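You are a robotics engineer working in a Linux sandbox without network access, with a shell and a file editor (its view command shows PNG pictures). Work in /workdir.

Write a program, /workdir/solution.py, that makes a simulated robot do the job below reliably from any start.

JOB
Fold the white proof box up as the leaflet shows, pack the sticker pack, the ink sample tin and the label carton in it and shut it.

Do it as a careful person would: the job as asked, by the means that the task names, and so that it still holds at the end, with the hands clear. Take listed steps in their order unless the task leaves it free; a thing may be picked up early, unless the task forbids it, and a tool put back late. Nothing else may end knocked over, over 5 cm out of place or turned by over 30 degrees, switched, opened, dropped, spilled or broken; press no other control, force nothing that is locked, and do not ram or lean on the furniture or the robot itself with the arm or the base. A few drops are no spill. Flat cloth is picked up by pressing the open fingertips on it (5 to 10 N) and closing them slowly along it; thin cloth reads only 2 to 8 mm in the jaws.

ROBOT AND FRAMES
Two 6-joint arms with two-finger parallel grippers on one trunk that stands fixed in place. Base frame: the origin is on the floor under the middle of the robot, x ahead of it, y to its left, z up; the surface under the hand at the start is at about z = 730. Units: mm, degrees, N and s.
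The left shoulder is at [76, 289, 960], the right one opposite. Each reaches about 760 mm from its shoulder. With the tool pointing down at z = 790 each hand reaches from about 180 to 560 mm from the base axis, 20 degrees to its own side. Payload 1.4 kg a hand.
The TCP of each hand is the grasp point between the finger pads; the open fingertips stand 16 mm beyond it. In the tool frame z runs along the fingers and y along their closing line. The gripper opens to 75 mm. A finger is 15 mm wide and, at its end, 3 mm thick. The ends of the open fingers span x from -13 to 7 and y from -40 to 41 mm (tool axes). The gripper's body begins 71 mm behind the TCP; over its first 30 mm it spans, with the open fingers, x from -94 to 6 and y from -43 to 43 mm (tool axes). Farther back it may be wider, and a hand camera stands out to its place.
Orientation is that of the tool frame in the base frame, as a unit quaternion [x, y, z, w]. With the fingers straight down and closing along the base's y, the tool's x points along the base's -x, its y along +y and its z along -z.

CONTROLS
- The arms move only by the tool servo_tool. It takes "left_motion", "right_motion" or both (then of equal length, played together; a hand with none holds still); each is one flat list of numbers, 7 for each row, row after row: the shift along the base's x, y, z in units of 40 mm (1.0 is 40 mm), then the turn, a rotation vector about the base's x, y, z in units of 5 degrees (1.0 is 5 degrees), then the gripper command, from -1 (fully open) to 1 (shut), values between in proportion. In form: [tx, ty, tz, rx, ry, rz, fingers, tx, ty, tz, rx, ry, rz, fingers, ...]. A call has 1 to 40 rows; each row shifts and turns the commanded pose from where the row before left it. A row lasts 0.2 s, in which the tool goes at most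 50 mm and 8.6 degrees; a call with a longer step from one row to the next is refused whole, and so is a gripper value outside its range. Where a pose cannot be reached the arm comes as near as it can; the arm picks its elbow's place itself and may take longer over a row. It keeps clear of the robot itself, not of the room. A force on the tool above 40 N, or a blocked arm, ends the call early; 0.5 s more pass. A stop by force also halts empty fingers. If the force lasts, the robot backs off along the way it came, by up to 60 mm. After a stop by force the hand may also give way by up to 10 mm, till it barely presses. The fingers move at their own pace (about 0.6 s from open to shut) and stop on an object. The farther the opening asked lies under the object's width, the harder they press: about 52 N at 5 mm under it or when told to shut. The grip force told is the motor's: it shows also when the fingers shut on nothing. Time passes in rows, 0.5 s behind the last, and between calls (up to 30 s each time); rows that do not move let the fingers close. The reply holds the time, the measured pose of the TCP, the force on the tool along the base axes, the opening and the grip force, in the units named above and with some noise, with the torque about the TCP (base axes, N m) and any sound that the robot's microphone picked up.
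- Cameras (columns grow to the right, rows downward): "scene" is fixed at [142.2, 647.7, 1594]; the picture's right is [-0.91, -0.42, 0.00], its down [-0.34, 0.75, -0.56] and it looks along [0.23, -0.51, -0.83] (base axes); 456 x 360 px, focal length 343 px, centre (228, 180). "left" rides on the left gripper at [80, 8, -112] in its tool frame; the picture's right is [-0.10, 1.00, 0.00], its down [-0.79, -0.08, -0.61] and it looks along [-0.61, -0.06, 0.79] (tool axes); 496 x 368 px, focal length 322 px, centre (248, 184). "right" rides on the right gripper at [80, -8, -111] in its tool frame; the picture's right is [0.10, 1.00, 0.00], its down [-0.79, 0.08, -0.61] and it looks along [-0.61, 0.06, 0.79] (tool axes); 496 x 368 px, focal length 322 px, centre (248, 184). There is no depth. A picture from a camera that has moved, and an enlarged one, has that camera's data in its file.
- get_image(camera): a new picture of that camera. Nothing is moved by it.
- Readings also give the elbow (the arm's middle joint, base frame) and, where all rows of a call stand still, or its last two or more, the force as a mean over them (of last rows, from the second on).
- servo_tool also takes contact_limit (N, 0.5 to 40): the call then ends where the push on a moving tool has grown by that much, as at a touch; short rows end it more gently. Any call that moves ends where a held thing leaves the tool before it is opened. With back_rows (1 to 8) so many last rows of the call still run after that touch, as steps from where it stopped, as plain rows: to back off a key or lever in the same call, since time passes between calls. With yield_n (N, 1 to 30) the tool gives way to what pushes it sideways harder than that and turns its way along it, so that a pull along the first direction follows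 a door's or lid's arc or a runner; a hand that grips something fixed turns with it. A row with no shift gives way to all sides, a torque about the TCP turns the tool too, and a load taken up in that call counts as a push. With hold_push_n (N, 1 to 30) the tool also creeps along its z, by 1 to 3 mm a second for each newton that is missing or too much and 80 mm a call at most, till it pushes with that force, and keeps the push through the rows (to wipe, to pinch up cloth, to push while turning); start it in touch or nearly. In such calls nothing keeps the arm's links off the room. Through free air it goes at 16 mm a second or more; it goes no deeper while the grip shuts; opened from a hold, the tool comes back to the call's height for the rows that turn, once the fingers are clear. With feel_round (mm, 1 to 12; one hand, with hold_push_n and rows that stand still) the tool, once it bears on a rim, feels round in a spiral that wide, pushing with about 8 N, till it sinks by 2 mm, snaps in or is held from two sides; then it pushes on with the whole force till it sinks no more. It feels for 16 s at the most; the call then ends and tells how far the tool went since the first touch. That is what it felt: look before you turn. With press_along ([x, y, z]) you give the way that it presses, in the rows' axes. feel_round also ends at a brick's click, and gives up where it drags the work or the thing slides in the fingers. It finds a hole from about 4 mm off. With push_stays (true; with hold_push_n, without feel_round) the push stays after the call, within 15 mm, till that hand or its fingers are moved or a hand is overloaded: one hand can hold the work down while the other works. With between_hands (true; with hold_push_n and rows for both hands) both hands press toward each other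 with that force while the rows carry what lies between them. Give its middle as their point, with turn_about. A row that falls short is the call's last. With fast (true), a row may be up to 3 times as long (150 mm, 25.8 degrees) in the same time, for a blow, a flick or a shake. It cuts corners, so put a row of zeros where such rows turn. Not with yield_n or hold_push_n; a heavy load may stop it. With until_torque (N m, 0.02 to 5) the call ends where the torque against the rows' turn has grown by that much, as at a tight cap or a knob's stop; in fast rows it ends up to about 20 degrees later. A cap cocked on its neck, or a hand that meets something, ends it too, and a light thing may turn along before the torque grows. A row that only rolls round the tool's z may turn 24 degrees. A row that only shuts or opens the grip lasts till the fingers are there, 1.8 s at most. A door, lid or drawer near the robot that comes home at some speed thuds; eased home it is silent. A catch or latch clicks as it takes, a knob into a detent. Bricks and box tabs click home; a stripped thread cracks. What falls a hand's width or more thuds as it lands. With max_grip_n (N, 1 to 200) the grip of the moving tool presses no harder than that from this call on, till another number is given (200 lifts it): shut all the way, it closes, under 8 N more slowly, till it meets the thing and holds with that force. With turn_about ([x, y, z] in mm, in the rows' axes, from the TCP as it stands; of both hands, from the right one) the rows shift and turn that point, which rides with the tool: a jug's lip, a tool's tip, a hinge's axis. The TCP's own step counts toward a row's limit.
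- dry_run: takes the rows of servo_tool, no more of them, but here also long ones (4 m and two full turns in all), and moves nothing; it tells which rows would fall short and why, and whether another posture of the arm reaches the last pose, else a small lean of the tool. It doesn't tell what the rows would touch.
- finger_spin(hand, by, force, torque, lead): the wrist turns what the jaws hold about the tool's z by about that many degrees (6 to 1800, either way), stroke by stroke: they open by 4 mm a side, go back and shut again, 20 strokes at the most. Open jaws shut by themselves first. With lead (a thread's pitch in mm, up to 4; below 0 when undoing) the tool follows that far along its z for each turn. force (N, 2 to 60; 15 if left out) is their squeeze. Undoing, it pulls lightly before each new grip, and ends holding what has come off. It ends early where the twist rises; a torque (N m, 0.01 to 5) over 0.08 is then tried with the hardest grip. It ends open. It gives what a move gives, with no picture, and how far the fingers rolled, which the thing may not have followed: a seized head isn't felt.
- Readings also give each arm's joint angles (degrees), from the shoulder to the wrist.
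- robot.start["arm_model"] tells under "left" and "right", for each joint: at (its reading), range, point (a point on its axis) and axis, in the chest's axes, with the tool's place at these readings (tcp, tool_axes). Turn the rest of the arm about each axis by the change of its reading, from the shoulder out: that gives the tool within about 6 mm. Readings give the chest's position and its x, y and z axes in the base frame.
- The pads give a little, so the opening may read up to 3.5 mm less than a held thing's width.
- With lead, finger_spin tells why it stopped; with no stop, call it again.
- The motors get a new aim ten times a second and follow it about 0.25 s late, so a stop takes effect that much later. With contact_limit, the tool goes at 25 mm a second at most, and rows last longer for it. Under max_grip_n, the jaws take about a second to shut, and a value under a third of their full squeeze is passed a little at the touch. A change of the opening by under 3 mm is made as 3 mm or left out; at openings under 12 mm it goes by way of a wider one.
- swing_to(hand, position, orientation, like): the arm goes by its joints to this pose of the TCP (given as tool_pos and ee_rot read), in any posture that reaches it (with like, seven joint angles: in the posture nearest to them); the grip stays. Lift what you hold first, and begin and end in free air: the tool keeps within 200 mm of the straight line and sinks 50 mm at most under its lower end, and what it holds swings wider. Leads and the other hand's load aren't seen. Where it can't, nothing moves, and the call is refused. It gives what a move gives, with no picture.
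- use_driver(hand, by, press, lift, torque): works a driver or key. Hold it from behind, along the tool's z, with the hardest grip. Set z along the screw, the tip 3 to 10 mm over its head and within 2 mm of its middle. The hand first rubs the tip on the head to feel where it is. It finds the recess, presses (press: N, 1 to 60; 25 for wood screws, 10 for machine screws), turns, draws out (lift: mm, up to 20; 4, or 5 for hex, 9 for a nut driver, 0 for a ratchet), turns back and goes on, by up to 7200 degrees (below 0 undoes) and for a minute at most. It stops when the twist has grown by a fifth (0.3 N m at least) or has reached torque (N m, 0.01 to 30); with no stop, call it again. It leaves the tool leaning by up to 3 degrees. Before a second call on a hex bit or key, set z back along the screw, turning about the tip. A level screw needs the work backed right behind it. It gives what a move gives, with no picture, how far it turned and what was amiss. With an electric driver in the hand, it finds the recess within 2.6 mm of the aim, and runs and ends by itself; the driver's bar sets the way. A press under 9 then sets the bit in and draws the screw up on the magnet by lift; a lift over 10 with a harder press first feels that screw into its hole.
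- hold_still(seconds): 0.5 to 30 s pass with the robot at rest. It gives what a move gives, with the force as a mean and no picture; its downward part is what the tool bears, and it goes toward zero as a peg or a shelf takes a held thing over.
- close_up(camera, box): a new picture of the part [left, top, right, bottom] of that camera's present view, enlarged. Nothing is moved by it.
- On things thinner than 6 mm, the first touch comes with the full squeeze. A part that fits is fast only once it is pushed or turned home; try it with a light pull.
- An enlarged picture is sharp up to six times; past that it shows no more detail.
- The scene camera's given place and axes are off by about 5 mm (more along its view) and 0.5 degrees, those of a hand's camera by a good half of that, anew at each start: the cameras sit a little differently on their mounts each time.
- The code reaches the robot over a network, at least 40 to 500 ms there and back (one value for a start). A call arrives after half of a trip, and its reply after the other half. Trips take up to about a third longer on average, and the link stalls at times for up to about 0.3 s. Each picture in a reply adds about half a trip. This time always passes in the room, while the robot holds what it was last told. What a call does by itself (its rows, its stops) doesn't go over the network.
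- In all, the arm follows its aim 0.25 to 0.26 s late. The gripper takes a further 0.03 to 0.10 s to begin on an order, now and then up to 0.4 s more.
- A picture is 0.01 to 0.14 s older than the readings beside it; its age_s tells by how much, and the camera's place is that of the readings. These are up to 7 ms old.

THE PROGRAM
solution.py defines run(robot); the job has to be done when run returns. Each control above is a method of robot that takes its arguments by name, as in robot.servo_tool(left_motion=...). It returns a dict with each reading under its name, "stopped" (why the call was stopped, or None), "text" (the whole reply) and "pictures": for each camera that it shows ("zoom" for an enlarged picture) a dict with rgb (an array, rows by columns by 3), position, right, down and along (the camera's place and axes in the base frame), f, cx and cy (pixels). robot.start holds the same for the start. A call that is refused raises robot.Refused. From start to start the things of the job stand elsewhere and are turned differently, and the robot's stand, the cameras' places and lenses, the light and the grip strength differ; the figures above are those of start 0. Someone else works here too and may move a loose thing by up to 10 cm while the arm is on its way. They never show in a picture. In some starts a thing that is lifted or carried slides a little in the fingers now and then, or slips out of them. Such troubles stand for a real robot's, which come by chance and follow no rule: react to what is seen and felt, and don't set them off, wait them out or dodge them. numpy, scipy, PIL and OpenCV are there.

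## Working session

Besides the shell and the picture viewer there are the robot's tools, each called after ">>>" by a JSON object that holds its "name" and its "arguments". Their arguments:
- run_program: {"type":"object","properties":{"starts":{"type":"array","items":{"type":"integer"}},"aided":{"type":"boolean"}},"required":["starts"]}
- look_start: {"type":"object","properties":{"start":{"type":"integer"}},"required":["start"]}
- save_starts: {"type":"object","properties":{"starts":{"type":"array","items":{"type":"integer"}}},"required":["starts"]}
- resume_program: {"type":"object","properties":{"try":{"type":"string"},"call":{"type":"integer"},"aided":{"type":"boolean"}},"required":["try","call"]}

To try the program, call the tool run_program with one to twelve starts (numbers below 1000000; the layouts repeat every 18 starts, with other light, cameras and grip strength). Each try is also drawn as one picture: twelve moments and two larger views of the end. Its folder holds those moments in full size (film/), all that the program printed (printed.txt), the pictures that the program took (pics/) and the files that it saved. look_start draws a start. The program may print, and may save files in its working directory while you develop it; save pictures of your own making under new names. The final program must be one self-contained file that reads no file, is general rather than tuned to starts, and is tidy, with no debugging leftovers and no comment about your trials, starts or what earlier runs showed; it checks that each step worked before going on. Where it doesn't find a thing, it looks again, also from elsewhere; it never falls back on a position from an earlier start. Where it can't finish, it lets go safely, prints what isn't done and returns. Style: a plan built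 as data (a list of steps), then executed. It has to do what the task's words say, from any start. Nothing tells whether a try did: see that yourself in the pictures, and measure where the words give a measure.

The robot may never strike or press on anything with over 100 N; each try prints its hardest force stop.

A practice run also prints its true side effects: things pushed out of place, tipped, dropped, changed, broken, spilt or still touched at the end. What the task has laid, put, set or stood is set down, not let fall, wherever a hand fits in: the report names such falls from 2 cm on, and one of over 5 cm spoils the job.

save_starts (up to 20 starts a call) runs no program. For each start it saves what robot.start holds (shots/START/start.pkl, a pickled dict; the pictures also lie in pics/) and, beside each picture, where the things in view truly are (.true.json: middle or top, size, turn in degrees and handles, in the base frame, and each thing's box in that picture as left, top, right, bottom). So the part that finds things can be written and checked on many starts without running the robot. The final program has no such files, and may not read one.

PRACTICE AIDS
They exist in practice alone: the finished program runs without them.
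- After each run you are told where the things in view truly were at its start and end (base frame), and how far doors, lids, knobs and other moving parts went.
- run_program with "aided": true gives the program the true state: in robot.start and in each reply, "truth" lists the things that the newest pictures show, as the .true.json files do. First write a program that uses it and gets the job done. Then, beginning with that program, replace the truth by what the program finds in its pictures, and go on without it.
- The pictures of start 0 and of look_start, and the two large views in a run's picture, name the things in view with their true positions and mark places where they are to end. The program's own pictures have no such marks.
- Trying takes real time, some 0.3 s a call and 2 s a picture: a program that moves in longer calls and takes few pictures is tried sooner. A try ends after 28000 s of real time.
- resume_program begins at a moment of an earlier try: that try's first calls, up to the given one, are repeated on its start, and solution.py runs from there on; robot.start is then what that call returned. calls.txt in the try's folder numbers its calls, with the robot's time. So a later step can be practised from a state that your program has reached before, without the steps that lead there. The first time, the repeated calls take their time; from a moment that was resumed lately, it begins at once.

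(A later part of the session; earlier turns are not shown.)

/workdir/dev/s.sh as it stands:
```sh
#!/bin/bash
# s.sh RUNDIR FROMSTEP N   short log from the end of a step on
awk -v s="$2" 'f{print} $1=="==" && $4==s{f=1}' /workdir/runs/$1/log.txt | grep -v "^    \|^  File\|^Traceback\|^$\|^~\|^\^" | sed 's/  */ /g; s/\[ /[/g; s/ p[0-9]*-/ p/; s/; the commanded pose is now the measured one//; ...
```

```bash
cd /workdir; cat src/7_folding.py
```

```text
# ---------------------------------------------------------------- folding

SPRING = .59    # the share of its deepest fold that a crease keeps
ALONG = {'side': (-40, -20, 0, 20, 40), 'wall': (-15, 0, 15), 'wing': (-20, 0, 20), 'flap': (-20, 0, 20)}
SIDES = ['left side', 'right side']
EARS = ['left back ear', 'right back ear', 'left front ear', 'right front ear']
FRONT = ['front wall', 'wall top', 'inner wall']
TRAY = dict.fromkeys(SIDES + EARS[2:] + FRONT, 90)
PRESSES = [(4, 0, 20), (14, 0, 20), (26, 12, 20), (28, 0, 20), (6, 0, 45), (32, 13, 20), (34, 0, 45), (34, 15, 20), (34, 0, 45)]   # push, opening, pinch
PINCHED = 10.5  # the opening at which the front wall, an ear and the inner wall lie close


def corner_drop(lean):
    """How far a leaning finger's corner stands out under the middle of its end."""
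    return 5 * abs(sin(lean))


class Folder(Eyes):
    """Moving the blank, and folding its panels."""

    @action
    def slide(self, arm, pose):
        """Presses on the box's floor with the open fingertips and slides it to a place, without turning it."""
        pose = np.r_[pose[:2], self.box.pose[2]]

        def grips(yaw, lean):
            return [F * placed(turn(Z, yaw) @ fingers(0, lean), (3 + corner_drop(lean)) * Z) for F in (self.box.frame(), planar(*pose))]
        T0, T1 = grips(*(yield Reach(arm, product(range(0, 360, 30), range(-30, 31, 15)), grips, lambda yaw, lean: .2 * abs(lean), press=14)))
        down = [(tip(), -14 * Z)]
        drag = [(tip(), -14 * Z + 6 * (T1.p - T0.p) / (10 + np.linalg.norm(T1.p - T0.p)))]
        self.travel(arm, T0.shifted(20 * Z), OPEN, tolerance=3)
        self.move(arm, *touch(T0), Way(T0, push=down), Way(T0, push=drag), Way(T1, push=drag, speed=12), Way(T1, push=drag, rows=3))
        T = arm.true()
        self.move(arm, Way(T, push=down, rows=2), Way(T, rows=1), Way(T.shifted(45 * Z)))
        self.box = self.box.moved(pose)

    def handles(self):
        return [name for name in SIDES if self.box.angle[name] > 55]

    @action
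    def carry(self, arm, pose):
        """Takes a standing side by its faces, and slides and turns the box to a place."""
        def grip(box, side, along, flip, lean, r=32):
            angle = box.angle[SIDES[side]]
            return box.crease(SIDES[side]) * placed(fingers(angle - 90, lean, flip), vec(r * cos(angle), along, MID + r * sin(angle)))

        def poses(*how):
            return [grip(box, *how, r) for box in (self.box, self.box.moved(pose)) for r in (70, 32)]
        options = product(map(SIDES.index, self.handles()), (0, -25, 25), (1, -1), (0, -20, 20))
        above, T0, after, T1 = poses(*(yield Reach(arm, options, poses, lambda side, along, flip, lean: .1 * (abs(along) + abs(lean)))))
        self.travel(arm, above, 26, tolerance=2)
        self.move(arm, Way(T0, speed=15), Way(None, 0, rows=5), max_grip_n=30)
        self.move(arm, Way(T1.shifted(Z), speed=12), Way(None, rows=2), Way(None, 24, rows=4), Way(after))
        self.box = self.box.moved(pose)

    @action
    def hold(self, arm, spots, work):
        """Presses the blank down at one of these spots with the shut fingertips, well clear of the other hand's work."""
        def pose(u, v, yaw, lean, z=2):
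            return self.box.frame() * placed(turn(Z, yaw) @ fingers(0, lean), vec(u, v, z + corner_drop(lean)))

        @lru_cache(maxsize=None)
        def clearances(*how):
            q = arm.solve(pose(*how))[0]
            balls = np.r_[spheres(arm, q), spheres(arm, arm.pressing(q, 16))]
            return [gap(balls, other) for other in swept]
        swept, backed = self.swept(*work), [spot for spot in spots if self.box.frame()((*spot, 0))[0] > self.edge + 15]
        options = ((*spot, *how) for spot in backed for how in product(range(0, 360, 30), range(-40, 41, 20)))
        options = (how for how in options if arm.solve(pose(*how))[1] > 0 and max(clearances(*how), default=0) > 12)
        how = yield Reach(arm, options, lambda *how: [pose(*how), pose(*how, 70)],
                          lambda *how: .05 * abs(how[3]) - .4 * max(min(60, free) - 12 * i for i, free in enumerate(clearances(*how))), press=16)
        self.travel(arm, pose(*how, 15), 0, tolerance=3)
        self.move(arm, *touch(pose(*how)), Way(pose(*how), push=[(tip(), -16 * Z)]))

    @action
    def ratchet(self, arm, name, top):
        """One finger holds the blank down inside a crease, the other bites the panel's edge, and the hand tips over."""
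        C, length, now = self.box.crease(name), HINGES[name][3], max(0, self.box.angle[name])
        first, last = (length * cis(a) + 7 for a in (now, top))
        span, tilts = first.real, {min(np.angle(last / first, True), t) for t in (52, 46, 40)}
        press, grip = 26 - 4 * (now > 12), (13, 11, 15)[len(self.failed) % 3]

        def pose(along, flip, w, tilt, z=2):
            return C * placed(fingers(tilt, 0, flip), vec(-7, along, z), tip(-flip, w))

        def poses(along, flip, most):
            return [*(pose(along, flip, span, t) for t in (most, 0, most / 2)), pose(along, flip, span + 8, 0, 60)]

        def cost(along, flip, most):
            return .02 * abs(along) + .05 * arm.load(arm.solve(pose(along, flip, length, 25))[0], vec(0, 0, -20, 0, 0, 0))[1] - .8 * most
        along, flip, most = yield Reach(arm, product(ALONG[name[-4:]], (1, -1), tilts), poses, cost, [name], 25)
        at = partial(pose, along, flip)

        def way(w, tilt, ask, down, lift=0, pull=0, **timing):
            return Way(at(w, tilt), ask, [(tip(-flip, w), -down * Z), (tip(flip, w), lift * Z - pull * C.R[:, 0])], **timing)
        self.travel(arm, at(span + 9, -3, 14 + length * sin(now)), span + 9, tolerance=1.2)
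        self.move(arm, *touch(at(span + 9, -3)), way(span + 9, -3, span + 9, press - 7, -6))
        self.move(arm, way(span, -3, span - 22, press - 7, -6, 2, rows=9), max_grip_n=grip)
        for tilts in ((0, 3, 6), (10, 14), (18, 22), np.linspace(22, max(22, most), 6)[1:]):
            ways = [way(span - .15 * max(0, t - 22), t, span - 22, press - .15 * max(0, t - 22), min(t - 2, 3), 2, rows=3) for t in tilts]
            if not self.move(arm, *ways, max_grip_n=grip) or (now < 12 and arm.opening < span - 19):
                break
        else:
            self.wait(6)
        w = min(arm.opening + 25, OPEN)
        self.move(arm, way(w, tilts[-1], w, 16, rows=3), way(w, 6, w, 6, speed=14), Way(at(w, 6, 4)), Way(at(w, 6, 16 + length)), max_grip_n=45)

    @action
    def roll(self, arm, name, top):
        """Takes a standing panel by its faces and bends it over."""
        C, now = self.box.crease(name), self.box.angle[name]
        start, end = max(now, 75), min(88, SPRING * top + 8)

        def pose(along, flip, angle, r=10):
            return C * placed(fingers(angle - 90, 0, flip), vec(r * cos(angle), along, MID + r * sin(angle)))

        def poses(along, flip, most):
            return [*(pose(along, flip, a) for a in np.linspace(most, start, 3)), pose(along, flip, start, 60)]
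        along, flip, top = yield Reach(arm, product(ALONG[name[-4:]], (1, -1), {min(top, t) for t in range(128, 153, 3)}), poses,
                                       lambda along, flip, most: .02 * abs(along) - most, [name], 10)
        at, w = partial(pose, along, flip), 26 + 2 * HINGES[name][3] * sin(start - now)
        self.travel(arm, at(start, 55), w, tolerance=1.5)
        self.move(arm, Way(at(start, 10 + w / 2 * cos(start)), speed=15), Way(at(start), 0, rows=6), max_grip_n=45)
        self.move(arm, *[Way(at(start + f * (top - start)), push=[(tip(), -(3 + 7 * f) * Z)], twist=-.6 * f * C.R[:, 1], rows=1) for f in np.linspace(0, 1, 30)])
        self.wait(12)
        self.move(arm, *[Way(at(a), rows=1) for a in np.linspace(top, end, 16)], Way(None, 30, rows=3), Way(at(end, 60)))

    @action
    def lay(self, arm, name, top):
        """One finger holds the blank down well inside a crease while the other closes on the standing panel and lays it over."""
        C, length, now = self.box.crease(name), HINGES[name][3], self.box.angle[name]
        foot, path = -min(OPEN - 8 - length * cos(now), length + 4), []
        for angle in np.linspace(now, top, 9):
            spot = (.68 * length - 2j) * cis(angle) - foot
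            tilt = np.angle(spot, True)
            path.append((angle, max(abs(spot), length * cos(angle - tilt) - foot * cos(tilt)), tilt))

        def pose(along, flip, w, tilt, z=2):
            return C * placed(fingers(tilt, 0, flip), vec(foot, along, z), tip(-flip, w))

        def cost(along, flip):
            return .02 * abs(along) + .05 * arm.load(arm.solve(pose(along, flip, length, 25))[0], vec(0, 0, -20, 0, 0, 0))[1]
        along, flip = yield Reach(arm, product(ALONG[name[-4:]], (1, -1)), lambda *how: [pose(*how, OPEN, 1, 60), *(pose(*how, *p[1:]) for p in path[::-3])],
                                  cost, [name], 24)
        at = partial(pose, along, flip)

        def way(w, tilt, down=0, **timing):
            return Way(at(w, tilt), w, [(tip(-flip, w), -20 * Z), (tip(flip, w), -down * Z)], **timing)
        self.travel(arm, at(OPEN, 1, 14 + length * sin(now)), OPEN, tolerance=1.5)
        self.move(arm, *touch(at(OPEN, 1)), way(OPEN, 1))
        self.move(arm, way(OPEN, .6 * path[0][2]), *[way(w, tilt, max(0, -6 * cos(a)), rows=3) for a, w, tilt in path], max_grip_n=45)
        self.wait(10)
        self.move(arm, way(min(arm.opening + 25, OPEN), path[-1][2], rows=3), way(OPEN, 4, speed=14), Way(at(OPEN, 4, 4)), Way(at(OPEN, 4, 16 + length)))

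    @action
    def roll_ear(self, arm, name):
        """Takes an upright ear by its faces and turns it round its crease."""
        side, at, out, _ = HINGES[name]
        outward, start, top = np.sign(at[0]), self.box.angle[name], 158 if 'back' in name else 152

        def pose(flip, lean, wall, angle, up=0):
            R = np.array([np.cross(flip * Z, -outward * X), flip * Z, -outward * X]).T @ turn(Y, lean)
            return self.box.bent({side: wall, name: angle}).panel(name) * placed(R, vec(outward * (117 + up), at[1] + 40 * out[1], MID))

        def poses(*how):
            return [pose(*how, start, 50), *(pose(*how, a) for a in np.linspace(start, top, 5)), pose(*how, 86, 50)]
        how = yield Reach(arm, product((1, -1), (0, -10, 10, -20, 20), (84, 88)), poses, lambda flip, lean, wall: .2 * abs(lean) + .3 * (wall - 84))
        self.travel(arm, pose(*how, start, 36), 40, tolerance=2)
        self.move(arm, Way(pose(*how, start), speed=15))
        self.move(arm, Way(None, 0, rows=4), max_grip_n=24)
        self.bounds[name] = (-33, 120)
        self.move(arm, *[Way(pose(*how, a), rows=1) for a in np.linspace(start, top, 23)[1:]])
        self.wait(15)
        self.move(arm, *[Way(pose(*how, a), rows=1) for a in np.linspace(top, 86, 11)[1:]], Way(None, 24, rows=3), Way(pose(*how, 86, 50)))

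    def at_front(self, lean, flip, spot, w, tilt):
        """The tool frame whose inner fingertip is at a spot: (out from the front wall's crease) + 1j * (up)."""
        lean *= np.clip((70 - spot.real) / 70, 0, 1)
        return self.box.crease('front wall') * placed(fingers(tilt, lean, flip), vec(spot.real, -40, spot.imag + corner_drop(lean)), tip(-flip, w))

    def follow_front(self, arm, how, path):
        """Leads the inner fingertip through spots, each with the opening, the hand's tilt and the finger's push."""
        for spot, w, tilt, push in path:
            T = self.at_front(*how, spot, w, tilt)
            force = [(tip(-how[1], w), self.box.crease('front wall').R @ vec(push.real, 0, push.imag))]
            self.move(arm, Way(T, w, force, speed=8), Way(T, w, force, rows=1), max_grip_n=45)
            self.settle(arm, T, 6, gain=.5)
        arm.extra[:] = 0

    @action
    def lift_front(self, arm):
        """Gets the shut fingertips under the front wall, and pushes it up against the ears."""
        edge = max(58, self.box.crease('front wall').inv()(self.box.panel('inner wall')((0, -192.6, 0)))[0])
        path = [(edge + 14 + 4j, 0, -42, 0), (edge - 9 + 4j, 0, -42, 0), (56 + 9j, 0, -42, -3 + 2j)]
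        path += [(MID * 1j + 44 * cis(wall), 0, wall / 4 - 50, 6j * cis(wall)) for wall in (30, 50, 72, 94)]
        how = yield Reach(arm, product((0, 15, 30), (1, -1)), lambda *how: [self.at_front(*how, *p[:3]) for p in path[::2]], lambda lean, flip: .1 * lean)
        self.travel(arm, self.at_front(*how, *path[0][:3]), 0, tolerance=1.5)
        self.follow_front(arm, how, path[1:])
        self.wait(6)
        self.move(arm, *(Way(self.at_front(*how, spot, 0, -38), speed=12) for spot in (30 + 36j, 70 + 36j, 100 + 60j)))

    def front_spot(self, arm):
        """Where the fingertips are: out from the front wall's crease, and up."""
        return self.box.crease('front wall').inv()(arm.true()(tip()))[[0, 2]]

    @action
    def roll_front(self, arm):
        """Folds the inner wall over the ears with one finger, while the other keeps the front wall up, and pinches both walls together."""
        now, bent = self.box.angle['front wall'], max(20, self.box.angle['wall top'] + self.box.angle['inner wall'] + 6)
        path = []
        for wall, bend in [*((wall, bent) for wall in np.linspace(now, 90, 4)), *((90, bend) for bend in np.arange(164, bent + 6, -16)[::-1])]:
            spot = MID * 1j + 50.1 * cis(wall) + 6.7 * cis(wall + bend / 4) + (min(40, 34 + bend / 15, 12 + .45 * bend) - 1j) * cis(wall + bend)
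            span = MID * 1j + (min(30, spot.imag) - 6j) * cis(wall) - spot
            push = (2 + min(3, bend / 25)) * (wall - now) / (90 - now) * cis(wall + bend + 90)
            path.append((spot, 60 if wall < 89 else min(60, abs(span)), max(-36, np.angle(span, True)), push))
        above, pinch = (path[0][0] + 32 * cis(max(0, now + bent - 90)), *path[0][1:3]), (-9 + 14j, 10, 0)

        def leaves_room(how):
            q, margin = arm.solve(self.at_front(*how, *pinch))
            return margin > 0 and self.feasible(Folder.press_top.reach(self, self.other(arm), arm), spheres(arm, q) + (0, 0, 0, 4))
        how = yield Reach(arm, filter(leaves_room, product((20, 30), (1, -1))),
                          lambda *how: [self.at_front(*how, *p[:3]) for p in (above, *path[:-1:2], path[-1], pinch)], lambda lean, flip: .1 * lean, FRONT)
        self.travel(arm, self.at_front(*how, *above), above[1], tolerance=1.5)
        self.follow_front(arm, how, path)
        T = self.at_front(*how, *pinch)
        self.move(arm, Way(T, 0, rows=8), max_grip_n=20)
        for tries_left in (3, 2, 1, 0):     # opening and shutting under a push works the fingers down the walls
            self.move(arm, Way(T, 0, rows=6), max_grip_n=45)
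            if self.front_spot(arm)[1] < 26 or arm.opening < 6 or not tries_left:
                break
            self.move(arm, Way(T, push=[(tip(), -12 * Z)]), Way(T, 26, [(tip(), -12 * Z)], rows=5), Way(T, 0, [(tip(), -12 * Z)], rows=5), max_grip_n=45)
        self.move(arm, Way(arm.true(), 0, rows=3), max_grip_n=20)

    @action
    def press_top(self, arm, other):
        """Presses on the front wall's top while the other hand eases and tightens its pinch, so that the inner wall's tabs go down into their slots."""
        def pose(along, yaw, lean, tilt, z, out=-5):
            return self.box.crease('front wall') * placed(turn(Y, -tilt) @ turn(X, lean) @ turn(Z, yaw) @ fingers(), vec(out, along, z))
        how = yield Reach(arm, product((68, 78), (60, 90, 120, 240, 270, 300), (-30, -20, -10, 0), (0, 10, 20, 30)),
                          lambda *how: [pose(*how, 80), pose(*how, 52)],
                          lambda along, yaw, lean, tilt: .1 * (along + abs(yaw % 180 - 90) + abs(tilt - 10)), FRONT, 30)
        pinch, out = other.true(), -5
        for _ in range(4):
            self.travel(arm, pose(*how, 75, out), 0, tolerance=2)
            self.track(arm, pose(*how, 62, out), tolerance=1)
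            arm.extra[:] = 0
            for force, w, grip in PRESSES:
                self.move(arm, Way(pose(*how, 54, out), push=[(tip(), -force * Z)], speed=4))
                aside, height = self.front_spot(arm)
                if height < 46 - force / 3 or self.clicked():
                    break
                self.move(other, Way(pinch, w, rows=8), max_grip_n=grip)
            if self.clicked():
                self.wait(3)
            self.let_go(arm)
            if self.clicked():
                return
            self.move(other, Way(pinch, 0, rows=8), max_grip_n=20)
            out += 4 * np.sign(out - aside)

    def clicked(self):
        return self.sounds.count('click') >= 2
```

```bash
cd /workdir; W=150 dev/s.sh 105_start58 3 100 | sed -n 71,90p; for s in 48 49 50 51 52 53 55 56 59 64 65; do echo "-- $s"; W=150 dev/s.sh 105_start$s 3 100 | awk '$1=="=="{exit} {print}' | grep -v "route\|carry\|ratchet" | awk '/ w[0-9]+ z/{print prev2; print prev; print; next} /roll_front|press_top/{print; next} {prev2=prev; prev=$0}' | grep -v "^$" | uniq | cut -c1-110; done
```

```text
 press_top[68,270,0,30] p147 [415 206 -15.9] s0 RS=85(86) FW=56(54) WT=40(44) IW=86(72)
 T 1420 [-15 55.7][34 20.5] m8 p148 [-0 1 0.5] LS=86 FW=55 WT=44 IW=72 LFE=87
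 T 1425 [-26 50.8][30 26.4] m8 p149 [-0 1 0.5] LS=89 FW=67 WT=43 IW=74 LFE=103
 T 1430 [-28 47 ][32 35.7] m7 p150 [-0 1 0.5] LS=92 FW=70 WT=44 IW=76 LFE=106
 T 1435 [-29 44.1][12 45.3] m12 p151 [-0 1 0.5] LS=92 FW=75 WT=23 IW=97 LFE=105
 T 1440 [-28 42.8][6 44.7] m17 p152 [-0 2 0.5] LS=92 FW=83 WT=16 IW=103 LFE=105
 T 1445 [-25 34.4][-1 35.4] m16 p153 [-0 2 0.5] LS=92 FW=91 WT=34 IW=105 LFE=98
 T 1455 w8 z36 c0 p154 [-0 2 -0.1] LS=88 FW=90 WT=59 IW=120
 roll_front[30,1] p155 [415 210 -17.1] s0 RS=87(88)
 !! 1482 press_top<lock_front heard: click, click
 T 1485 w12 z35 c2 p156 [2 2 -0.5] LS=89 FW=90 WT=83 IW=96
 !! 1494 travel<park right hand out of reach, approached as far as the arm can: row 1 (row 1: the arm can't take that pose from this posture; short by
 press_top[68,270,0,30] p158 [419 213 -18.1] s0 WT=92(83) IW=92(96)
== 1505 4 roll the front wall over the ears and lock it
 route ratchet 3/3 [419 213 -18.1] -> [420 200 -7.5] 1s
 carry[0,0,1,0] p159 [418 205 -7.2] s0 WT=91(83) IW=92(96)
 ratchet[20,1,40] p161 [415 205 -7.3] s0 WT=91(83) LW=7(8)
 ratchet[20,1,40] p163 [414 205 -7.4] s0 WT=91(83) LW=26(27)
 ratchet[20,1,40] p165 [417 204 -8.8] s0 WT=91(83) LW=48(48)
 roll[20,1,128] p167 [416 206 -9 ] s0 WT=91(83) LW=70(74)
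-- 48
 T 576 [-33 32.1][-0 32.5] m10 p81 [0 5 -0.1] LS=85 FW=90 WT=12 IW=123 LFE=90
 T 593 [-44 38.8][-21 37.6] m35 p82 [9 24 -0.1] LS=86 FW=90 WT=16 IW=123 LFE=90
 T 599 w11 z3 c0 p83 [9 24 -0.1] LS=88 FW=90 WT=56 IW=122
 roll_front[30,-1] p84 [428 266 -1.7] s0.66
 !! 623 press_top<lock_front heard: click, click
 T 576 [-33 32.1][-0 32.5] m10 p81 [0 5 -0.1] LS=85 FW=90 WT=12 IW=123 LFE=90
 T 593 [-44 38.8][-21 37.6] m35 p82 [9 24 -0.1] LS=86 FW=90 WT=16 IW=123 LFE=90
 T 626 w13 z4 c2 p85 [0 1 0.7] LS=89 FW=90 WT=92 IW=88
 press_top[68,270,-10,10] p87 [427 267 -1.5] s0.81
-- 49
 roll_front[20,-1] p83 [405 124 -10 ] s0 RS=75(76) FW=57(54) WT=11(10) IW=35(39)
 T 634 [-31 25.7][0 26.6] m6 p93 [0 2 0.1] LS=86 FW=89 WT=22 IW=120 LFE=90
 T 642 [-27 25.2][-4 25.8] m12 p94 [1 7 -0.5] LS=87 FW=90 WT=27 IW=125 LFE=90
 T 648 w9 z3 c0 p95 [1 7 -0.5] LS=88 FW=90 WT=59 IW=121
 roll_front[20,-1] p96 [404 130 -10.8] s0.82
 !! 674 press_top<lock_front heard: click, click
 T 634 [-31 25.7][0 26.6] m6 p93 [0 2 0.1] LS=86 FW=89 WT=22 IW=120 LFE=90
 T 642 [-27 25.2][-4 25.8] m12 p94 [1 7 -0.5] LS=87 FW=90 WT=27 IW=125 LFE=90
 T 677 w12 z4 c2 p97 [0 1 0.8] LS=89 FW=90 WT=82 IW=97
 press_top[78,270,-10,10] p99 [407 132 -9.9] s0 WT=89(82) IW=89(97)
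-- 50
 T 573 [-31 34.1][0 34.6] m10 p78 [0 3 0.2] LS=85 FW=88 WT=41 IW=94 LFE=89
 T 581 [-26 36.5][-5 36.7] m19 p79 [4 5 -1.2] LS=86 FW=89 WT=37 IW=110 LFE=90
 T 591 w9 z37 c0 p80 [4 5 -1.2] LS=88 FW=90 WT=53 IW=122
 roll_front[30,1] p81 [423 221 -16.7] s0 LS=94(88)
 !! 615 press_top<lock_front heard: click, click
 T 573 [-31 34.1][0 34.6] m10 p78 [0 3 0.2] LS=85 FW=88 WT=41 IW=94 LFE=89
 T 581 [-26 36.5][-5 36.7] m19 p79 [4 5 -1.2] LS=86 FW=89 WT=37 IW=110 LFE=90
 T 618 w14 z37 c2 p82 [-0 2 0.1] LS=89 FW=90 WT=90 IW=91
 press_top[68,270,0,30] p84 [425 221 -16.5] s0.75
-- 51
 roll_front[20,-1] p103 [376 205 -1.7] s0 FW=59(55) WT=10(11) IW=36(39)
 T 809 [-31 33.7][-0 34.3] m10 p113 [-0 3 -0.1] LS=85 FW=90 WT=22 IW=114 LFE=91
 T 817 [-28 31 ][-6 31.4] m16 p114 [0 10 -0.3] LS=86 FW=90 WT=25 IW=125 LFE=90
 T 823 w8 z5 c0 p115 [0 10 -0.3] LS=88 FW=90 WT=58 IW=121
 roll_front[20,-1] p116 [374 214 -1.8] s0.80
 !! 842 press_top<lock_front heard: click, click
 T 809 [-31 33.7][-0 34.3] m10 p113 [-0 3 -0.1] LS=85 FW=90 WT=22 IW=114 LFE=91
 T 817 [-28 31 ][-6 31.4] m16 p114 [0 10 -0.3] LS=86 FW=90 WT=25 IW=125 LFE=90
 T 845 w11 z4 c2 p117 [0 0 0.4] LS=89 FW=90 WT=83 IW=97
 press_top[78,270,-10,30] p119 [377 215 -1.2] s0 WT=91(82) IW=91(97)
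-- 52
 T 575 [-29 31.9][2 32.9] m8 p81 [-2 0 -0.1] LS=84 FW=90 WT=16 IW=116 LFE=90
 T 583 [-26 40.4][-5 40.6] m23 p82 [-0 4 -0.7] LS=86 FW=90 WT=14 IW=124 LFE=90
 T 593 w9 z34 c0 p83 [-0 4 -0.7] LS=88 FW=90 WT=53 IW=122
 roll_front[30,1] p84 [431 233 -13.1] s0 RS=87(88)
 T 575 [-29 31.9][2 32.9] m8 p81 [-2 0 -0.1] LS=84 FW=90 WT=16 IW=116 LFE=90
 T 583 [-26 40.4][-5 40.6] m23 p82 [-0 4 -0.7] LS=86 FW=90 WT=14 IW=124 LFE=90
 T 623 w9 z36 c0 p85 [0 -0 0.8] LS=88 FW=90 WT=70 IW=108
 T 575 [-29 31.9][2 32.9] m8 p81 [-2 0 -0.1] LS=84 FW=90 WT=16 IW=116 LFE=90
 T 583 [-26 40.4][-5 40.6] m23 p82 [-0 4 -0.7] LS=86 FW=90 WT=14 IW=124 LFE=90
 T 653 w9 z38 c0 p86 [0 -1 0.8] LS=88 FW=90 WT=70 IW=109
 T 575 [-29 31.9][2 32.9] m8 p81 [-2 0 -0.1] LS=84 FW=90 WT=16 IW=116 LFE=90
 T 583 [-26 40.4][-5 40.6] m23 p82 [-0 4 -0.7] LS=86 FW=90 WT=14 IW=124 LFE=90
 T 678 w9 z39 c0 p87 [-0 -0 0.8] LS=88 FW=90 WT=74 IW=107
 !! 689 press_top<lock_front heard: click, click
 T 575 [-29 31.9][2 32.9] m8 p81 [-2 0 -0.1] LS=84 FW=90 WT=16 IW=116 LFE=90
 T 583 [-26 40.4][-5 40.6] m23 p82 [-0 4 -0.7] LS=86 FW=90 WT=14 IW=124 LFE=90
 T 692 w12 z40 c2 p88 [-0 -1 0.8] LS=89 FW=90 WT=86 IW=95
 press_top[68,270,0,30] p90 [432 229 -12 ] s0 WT=89(84) IW=89(95)
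-- 53
 T 609 [-25 29.1][6 30.5] m6 p84 [-0 0 -0 ] LS=86 FW=90 WT=14 IW=125 LFE=90
 T 617 [-22 30.2][-1 31.1] m12 p85 [0 5 0.2] LS=87 FW=90 WT=22 IW=128 LFE=90
 T 623 w8 z5 c0 p86 [0 5 0.2] LS=88 FW=90 WT=58 IW=121
 roll_front[30,-1] p87 [377 288 14.7] s0.77
 !! 644 press_top<lock_front heard: click, click
 T 609 [-25 29.1][6 30.5] m6 p84 [-0 0 -0 ] LS=86 FW=90 WT=14 IW=125 LFE=90
 T 617 [-22 30.2][-1 31.1] m12 p85 [0 5 0.2] LS=87 FW=90 WT=22 IW=128 LFE=90
 T 647 w11 z8 c2 p88 [1 1 0.4] LS=89 FW=90 WT=87 IW=94
 press_top[78,270,-10,30] p90 [378 287 14.8] s0 IW=88(93)
-- 55
 roll_front[30,1] p92 [397 224 -13.9] s0 FW=57(54) WT=10(14) IW=36(36)
 T 708 [-29 33.2][2 34.2] m8 p102 [-0 0 0.1] LS=84 FW=89 WT=26 IW=106 LFE=89
 T 713 [-21 32 ][1 32.9] m12 p103 [-0 0 0.1] LS=85 FW=90 WT=27 IW=115 LFE=91
 T 723 w8 z37 c0 p104 [-0 0 0.1] LS=88 FW=91 WT=54 IW=122
 roll_front[30,1] p105 [395 224 -14.8] s0 LS=92(88) RS=87(88)
 T 708 [-29 33.2][2 34.2] m8 p102 [-0 0 0.1] LS=84 FW=89 WT=26 IW=106 LFE=89
 T 713 [-21 32 ][1 32.9] m12 p103 [-0 0 0.1] LS=85 FW=90 WT=27 IW=115 LFE=91
 T 752 w12 z38 c0 p106 [-0 -1 0.7] LS=88 FW=90 WT=78 IW=88
 !! 764 press_top<lock_front heard: click, click
 T 708 [-29 33.2][2 34.2] m8 p102 [-0 0 0.1] LS=84 FW=89 WT=26 IW=106 LFE=89
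 T 713 [-21 32 ][1 32.9] m12 p103 [-0 0 0.1] LS=85 FW=90 WT=27 IW=115 LFE=91
 T 767 w11 z41 c2 p107 [-1 -1 -0.3] LS=89 FW=90 WT=84 IW=96
 press_top[68,270,0,30] p109 [396 224 -14.5] s0 WT=92(85)
-- 56
 T 662 [-32 43.3][1 44.3] m19 p88 [-0 0 -0.2] LS=85 FW=92 WT=22 IW=81 LFE=108
 T 667 [-22 37.5][3 38.8] m18 p89 [-0 0 -0.2] LS=86 FW=91 WT=17 IW=92 LFE=105
 T 673 w8 z25 c0 p90 [-0 0 -0.2] LS=88 FW=91 WT=58 IW=121
 roll_front[20,1] p91 [411 151 -20.6] s0.85
 !! 697 press_top<lock_front heard: click, click
 T 662 [-32 43.3][1 44.3] m19 p88 [-0 0 -0.2] LS=85 FW=92 WT=22 IW=81 LFE=108
 T 667 [-22 37.5][3 38.8] m18 p89 [-0 0 -0.2] LS=86 FW=91 WT=17 IW=92 LFE=105
 T 700 w12 z26 c2 p92 [1 0 0.6] LS=89 FW=90 WT=81 IW=98
 press_top[78,270,0,30] p94 [413 152 -20.3] s0 WT=88(81) IW=89(98)
-- 59
 !! 632 settle<follow_front (right hand):  40 N
 T 637 [-24 27.4][-2 28.1] m12 p88 [0 4 0.7] LS=88 FW=90 WT=20 IW=132 LFE=90
 T 643 w8 z25 c0 p89 [0 4 0.7] LS=88 FW=91 WT=58 IW=122
 roll_front[20,1] p90 [408 208 -15.4] s0.78
 !! 667 press_top<lock_front heard: click, click
 !! 632 settle<follow_front (right hand):  40 N
 T 637 [-24 27.4][-2 28.1] m12 p88 [0 4 0.7] LS=88 FW=90 WT=20 IW=132 LFE=90
 T 670 w12 z26 c2 p91 [0 0 0.7] LS=89 FW=90 WT=85 IW=95
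 press_top[68,270,0,30] p93 [411 206 -14.6] s0 WT=92(84)
-- 64
 !! 565 roll_front<lock_front right hand out of reach, approached as far as the arm can: row 1 (row 1: the arm
 roll_front[20,1] p79 [422 199 -15.3] s0 LS=80(79) FW=59(56) WT=9(17) IW=35(32)
 !! 650 roll_front<lock_front (right hand):  40 N
 T 636 [-40 35 ][-7 34.8] m17 p89 [1 7 0.4] LS=84 FW=89 WT=27 IW=104 LFE=89
 T 647 [-35 35.2][-12 35 ] m24 p90 [4 14 0.2] LS=85 FW=89 WT=27 IW=114 LFE=90
 T 658 w9 z26 c0 p91 [5 13 0.4] LS=88 FW=90 WT=54 IW=122
 roll_front[20,1] p92 [430 208 -15.8] s0.62
 T 636 [-40 35 ][-7 34.8] m17 p89 [1 7 0.4] LS=84 FW=89 WT=27 IW=104 LFE=89
 T 647 [-35 35.2][-12 35 ] m24 p90 [4 14 0.2] LS=85 FW=89 WT=27 IW=114 LFE=90
 T 690 w9 z26 c0 p93 [-1 0 0.8] LS=88 FW=90 WT=70 IW=108
 !! 700 press_top<lock_front heard: click, click
 T 636 [-40 35 ][-7 34.8] m17 p89 [1 7 0.4] LS=84 FW=89 WT=27 IW=104 LFE=89
 T 647 [-35 35.2][-12 35 ] m24 p90 [4 14 0.2] LS=85 FW=89 WT=27 IW=114 LFE=90
 T 702 w9 z26 c2 p94 [-1 -0 0.8] LS=89 FW=90 WT=86 IW=94
 press_top[68,270,0,30] p96 [431 206 -15.6] s0 IW=89(94)
-- 65
 T 510 [-29 27.4][3 28.3] m5 p74 [-0 0 0 ] LS=85 FW=90 WT=21 IW=117 LFE=90
 T 518 [-23 23.5][-0 24.3] m9 p75 [0 3 0 ] LS=87 FW=90 WT=32 IW=124 LFE=90
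 T 522 w8 z25 c0 p76 [0 3 0 ] LS=88 FW=91 WT=58 IW=121
 roll_front[30,-1] p77 [406 151 -10.1] s0.82
 !! 538 press_top<lock_front heard: click, click
 T 510 [-29 27.4][3 28.3] m5 p74 [-0 0 0 ] LS=85 FW=90 WT=21 IW=117 LFE=90
 T 518 [-23 23.5][-0 24.3] m9 p75 [0 3 0 ] LS=87 FW=90 WT=32 IW=124 LFE=90
 T 541 w11 z25 c2 p78 [0 1 -0 ] LS=89 FW=90 WT=82 IW=97
 press_top[78,270,-10,10] p80 [409 153 -9.7] s0 WT=89(82) IW=89(97)
```

```bash
cd /workdir; cat src/3_box.py; cat src/2_arms.py
```

```text
# ---------------------------------------------------------------- the box

MID = 1.5
HINGES = {  # panel: parent, point of the crease in the flat blank, way out from it, length
    'left side': (None, (-91.5, 0), (-1, 0), 48.6),
    'right side': (None, (91.5, 0), (1, 0), 48.6),
    'left front ear': ('left side', (-116, -83.2), (0, -1), 58.5),
    'right front ear': ('right side', (116, -83.2), (0, -1), 58.5),
    'left back ear': ('left side', (-116, 83.2), (0, 1), 56.8),
    'right back ear': ('right side', (116, 83.2), (0, 1), 56.8),
    'front wall': (None, (0, -86.6), (0, -1), 50.1),
    'wall top': ('front wall', (0, -136.7), (0, -1), 6.7),
    'inner wall': ('wall top', (0, -143.4), (0, -1), 46),
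    'back wall': (None, (0, 86.5), (0, 1), 49.9),
    'lid': ('back wall', (0, 136.4), (0, 1), 163.1),
    'lid flap': ('lid', (0, 299.5), (0, 1), 40.7),
    'left lid wing': ('lid', (-86.8, 232), (-1, 0), 41.2),
    'right lid wing': ('lid', (86.8, 232), (1, 0), 41.2),
}
HALVES = {  # the right half of each panel's outline in the flat blank, or the whole of a right panel
    None: [(91.5, -86.6), (91.5, 86.5)],
    'side': [(91.5, -83.3), (140.1, -83.3), (140.1, 83.3), (91.5, 83.3)],
    'front ear': [(93.4, -83.2), (93.4, -141.7), (127.8, -141.7), (138.6, -121), (138.6, -83.2)],
    'back ear': [(138.6, 83.2), (138.6, 120), (128.3, 140), (93.4, 140), (93.4, 83.2)],
    'front wall': [(91.4, -136.7), (91.4, -86.6)],
    'wall top': [(87.6, -143.4), (88, -136.7)],
    'inner wall': [(32.3, -189.4), (34, -192.6), (65, -192.6), (66.7, -189.4), (85, -189.4), (87.6, -143.4)],
    'back wall': [(91, 86.5), (91, 136.4)],
    'lid': [(86.8, 136.4), (86.8, 299.5)],
    'lid flap': [(82, 299.5), (69.3, 340.2)],
    'lid wing': [(86.8, 142), (95, 144.7), (103, 150.4), (113, 162), (121, 173.5), (128, 188), (128, 275.7), (86.8, 291.3)],
}


def outline(name):
    """A panel's corners, counter-clockwise."""
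    if name in HALVES:
        half = np.array(HALVES[name])
        return np.r_[half, half[::-1] * (-1, 1)]
    side, kind = name.split(' ', 1)
    return np.array(HALVES[kind]) if side == 'right' else np.array(HALVES[kind])[::-1] * (-1, 1)


def along_edges(corners, step):
    return np.concatenate([np.linspace(a, b, 1 + int(np.linalg.norm(b - a) / step), endpoint=False)
                           for a, b in zip(corners, np.roll(corners, -1, 0))])


def lineage(name):
    """The creases that carry a panel."""
    return [] if name is None else [name, *lineage(HINGES[name][0])]


PANELS = [None, *HINGES]
CARRIES = np.array([[hinge in lineage(name) for hinge in HINGES] for name in PANELS])
RIMS = {name: np.insert(along_edges(outline(name), 12), 2, MID, axis=1) for name in HINGES}
RIMS['lid'] = np.r_[RIMS['lid'], list(product(range(-60, 61, 30), range(165, 280, 28), [MID]))]


class Box:
    """Where the blank lies and how far each crease is folded."""

    def __init__(self, pose, angle=None):
        self.pose, self.angle = vec(*pose), angle or dict.fromkeys(HINGES, 0.0)
        self.panels = {None: planar(*pose)}

    def frame(self):
        return self.panels[None]

    def panel(self, name):
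        """Maps the flat blank's points of a panel to where they are."""
        if name not in self.panels:
            parent, at, out, _ = HINGES[name]
            self.panels[name] = self.panel(parent) * about(vec(*at, MID), (out[1], -out[0], 0), self.angle[name])
        return self.panels[name]

    def crease(self, name):
        """On the parent's underside: x out over the crease, y along it, z to the inner face."""
        parent, at, out, _ = HINGES[name]
        out = vec(*out, 0)
        return self.panel(parent) * Frame((*at, 0), np.array([out, (-out[1], out[0], 0), Z]).T)

    def moved(self, pose):
        return Box(pose, self.angle)

    def bent(self, angles):
        return Box(self.pose, {**self.angle, **angles})

    def rims(self, but=()):
        return np.concatenate([self.panel(name)(RIMS[name]) for name in HINGES if name not in but])

    def raised(self, but=()):
        """Points on the panels that stand up."""
        points = self.rims(but)
        return points[points[:, 2] > TABLE + 8]
# ---------------------------------------------------------------- arms

JOINTS = [0, 1, 3, 4, 5, 6]
STIFFNESS = vec(80, 80, 80, 10, 10, 10)          # N m per radian
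FRICTION = vec(.15, .6, .4, .5, .2, .1)          # degrees by which a moving joint trails
SAG = vec(-.15, -.27, -.89, -1.1, .14, 0) / 50   # unread bending per degree of posture
SAG_ZERO = vec(40, 20, 95, 55, 90, 0)
MOST_LEAD = 115                                  # mm by which the aim may lie beyond the tool without a stop
STRETCHED = vec(0, 0, 90, 0, 90, 0)


class Chain:
    """Forward and inverse kinematics of one arm as its motors read it."""

    def __init__(self, start, hand):
        m = start['arm_model'][hand]
        chest = vec(0, 0, 960)
        self.at = np.array(m['at'])[JOINTS]
        self.range = np.array(m['range'])[JOINTS]
        self.points = np.array(m['point'])[JOINTS] + chest
        self.axes = np.array([unit(np.array(a)) for a in np.array(m['axis'])[JOINTS]])
        self.tool = Frame(m['tcp'] + chest, Rot.from_matrix(np.array(m['tool_axes']).T).as_matrix())
        self.tool, self.points, turns = self.links(STRETCHED)
        self.at, self.axes = STRETCHED, np.round(self.turned_axes(turns))
        self.wrist = self.tool.inv()(vec(self.points[4, 0], *self.points[5, 1:]))

    def links(self, q):
        """The tool's frame, each joint's point, and the turn of the link that it carries."""
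        F, points, turns = Frame(), [], []
        for p, a, d in zip(self.points, self.axes, q - self.at):
            points.append(F(p))
            F = F * about(p, a, d)
            turns.append(F.R)
        return F * self.tool, np.array(points), np.array(turns)

    def turned_axes(self, turns):
        return np.einsum('nij,nj->ni', turns, self.axes)

    def solve(self, T):
        """Joint angles for a tool frame, and how many degrees they keep from their limits."""
        P, A = self.points, self.axes
        w = T(self.wrist) - P[0]
        az = np.arctan2(w[1], w[0])
        M = turn(Z, -np.degrees(az)) @ T.R @ self.tool.R.T
        pitch, side, roll = np.arctan2(-M[2, 0], M[0, 0]), np.arcsin(np.clip(M[1, 0], -1, 1)), np.arctan2(-M[1, 2], M[1, 1])
        plane = (P[:, 0] - P[0, 0]) + 1j * (P[:, 2] - P[0, 2])
        upper, fore = plane[2] - plane[1], plane[3] - plane[2]
        d = np.hypot(w[0], w[1]) + 1j * w[2] - (P[4, 0] - P[3, 0]) * np.exp(-1j * pitch) - plane[1]
        c = (abs(d) ** 2 + abs(upper) ** 2 - abs(fore) ** 2) / (2 * abs(d) * abs(upper))
        elbow = abs(upper) * np.exp(1j * (np.angle(d) + np.arccos(np.clip(c, -1, 1))))
        q2, q23 = -np.angle(elbow / upper), -np.angle((d - elbow) / fore)
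        q = STRETCHED + wrap(np.degrees([az * A[0, 2], q2, q23 - q2, pitch - q23, side * A[4, 2], roll * A[5, 0]]))
        stretch = (abs(upper) + abs(fore) - abs(d) - 4) / 2
        return q, min((q - self.range[:, 0]).min(), (self.range[:, 1] - q).min(), stretch)


class Way:
    """One leg of a motion: where the tool goes, its opening, and the forces it is to put on things there."""

    def __init__(self, tool=None, width=None, push=(), twist=(0, 0, 0), rows=None, speed=25, by_joints=False):
        self.twist = 1000 * np.array(twist, float)
        self.tool, self.width, self.push, self.rows, self.speed, self.by_joints = tool, width, push, rows, speed, by_joints


class Arm:
    """One arm: its true pose from the readings, and rows that make up for its soft, sticky joints."""

    def __init__(self, start, hand):
        self.hand, self.chain = hand, Chain(start, hand)
        self.error = np.zeros(15)       # joint offsets, shift of the foot, shift and turn of the camera; learnt from pictures
        self.read(start)
        p = start['pictures'][hand]
        axes = Rot.from_matrix(np.array([p['right'], p['down'], p['along']]).T).as_matrix()
        self.mount = self.told.inv() * Frame(p['position'], axes)
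        self.width = self.opening
        self.resync()

    def read(self, reply):
        h = self.hand
        self.q = np.array(reply[h + '_joint angles'])[JOINTS]
        self.told = Frame(reply[h + '_tool_pos'], Rot.from_quat(reply[h + '_ee_rot']).as_matrix())
        self.opening, self.force = reply[h + '_gripper_width'], np.array(reply[h + '_contact_force'])
        self.torque, self.squeeze = np.array(reply[h + '_wrist_torque']), reply[h + '_gripper_force']

    def resync(self, lost=False):
        """After a stop the robot's aim is about where the tool stands."""
        self.command, self.goal, self.wrench = self.told, self.q.copy(), np.zeros(6)
        self.slide, self.extra, self.lost, self.push = np.zeros(6), np.zeros(6), lost, ()

    def lose(self, aim, rows):
        """After a row that fell short the robot's aim lies somewhere near that row's end."""
        self.resync(True)
        for row in np.array(rows):
            aim = Frame(aim.p + 40 * row[:3], from_rotvec(5 * row[3:6]) @ aim.R)
        self.command = aim

    def true(self, q=None, error=None):
        q, e = self.q if q is None else q, self.error if error is None else error
        T = self.chain.links(q + e[:6] + SAG * (q - SAG_ZERO))[0]
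        return Frame(T.p + e[6:9], T.R)

    def camera(self, q, error=None):
        e = self.error if error is None else error
        return self.true(q, e) * Frame(self.mount.p + e[9:12], self.mount.R @ from_rotvec(e[12:]))

    def miss(self, T):
        return np.linalg.norm(self.true()(tip()) - T(tip()))

    def solve(self, T):
        q, _ = self.chain.solve(Frame(T.p - self.error[6:9], T.R))
        q = (q - self.error[:6] + SAG * SAG_ZERO) / (1 + SAG)
        return q, min(_, (q - self.chain.range[:, 0]).min(), (self.chain.range[:, 1] - q).min())

    def rows(self, ways):
        out, before = [], dict(vars(self))
        for way in ways:
            q0, T0, w0 = self.goal, self.true(self.goal), self.wrench
            T1 = T0 if way.tool is None else way.tool
            q1, w1 = self.solve(T1)[0], np.r_[0, 0, 0, way.twist]
            for at, force in way.push:
                w1 += np.r_[force, np.cross(T1.R @ at, force)]
            swing = rotvec(T1.R @ T0.R.T)
            n = way.rows or int(np.ceil(max(1, np.linalg.norm(T1.p - T0.p) / way.speed, np.linalg.norm(swing) / min(7.5, way.speed / 4),
                                            np.linalg.norm((w1 - w0)[:3]) / 4)))
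            self.width, self.push = self.width if way.width is None else way.width, way.push
            for f in np.arange(1, n + 1) / n:
                q, margin = (q0 + f * (q1 - q0), 9) if way.by_joints else self.solve(
                    Frame(T0.p + f * (T1.p - T0.p), from_rotvec(f * swing) @ T0.R))
                if margin < -10:
                    vars(self).update(before)
                    raise OutOfReach(f'the {self.hand} hand does not reach')
                out += self.step(q, w0 + f * (w1 - w0))
        return out

    def load(self, q, wrench):
        """How far each joint's aim has to lie ahead for a force and torque, and how far the tool's aim then does."""
        T, P, turns = self.chain.links(q)
        A = self.chain.turned_axes(turns)
        load = (np.cross(A, T.p - P) @ wrench[:3] + A @ wrench[3:]) / 1000 / STIFFNESS
        lead = np.linalg.norm(load @ np.cross(A, T.p - P))
        return np.degrees(load) * min(1, MOST_LEAD / (1e-9 + lead)), lead

    def within_limits(self, q):
        return np.clip(q, *(self.chain.range + (.5, -.5)).T)

    def pressing(self, q, force):
        """The joints' aim for a downward force."""
        return self.within_limits(q + self.load(q, vec(0, 0, -force, 0, 0, 0))[0])

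    def step(self, q, wrench):
        load = self.load(q, wrench)[0]
        pressing = (np.abs(load) > 1) & (np.abs(q - self.goal) < .6)
        self.slide = np.where(pressing, np.sign(load), np.clip(self.slide + (q - self.goal) / .15, -1, 1))
        self.goal, self.wrench = q, wrench
        T = self.chain.links(self.within_limits(q + self.extra + FRICTION * self.slide + load))[0]
        shift, swing = T.p - self.command.p, rotvec(T.R @ self.command.R.T)
        n = int(np.ceil(max(1, np.linalg.norm(shift) / 49, np.linalg.norm(swing) / 8.4)))
        self.command = T
        return [[*shift / 40 / n, *swing / 5 / n, float(np.clip(1 - self.width / 37.5, -1, 1))]] * n

    def insist(self, gain=.8):
        """Under a load that is not known well: aim farther by what the joints still miss."""
        most = np.degrees(vec(5, 9, 7, 3, 3, 2) / STIFFNESS)
        self.extra = np.clip(self.extra + gain * (self.goal - self.q), -most, most)


def tip(side=0, width=0):
    """The end of a finger (side 1 or -1), or the point between both, in the tool frame."""
    return vec(-3, side * width / 2, 16)


def placed(R, at, point=tip()):
    """The tool frame with axes R that has its given point at a place."""
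    return Frame(at - R @ point, R)
```

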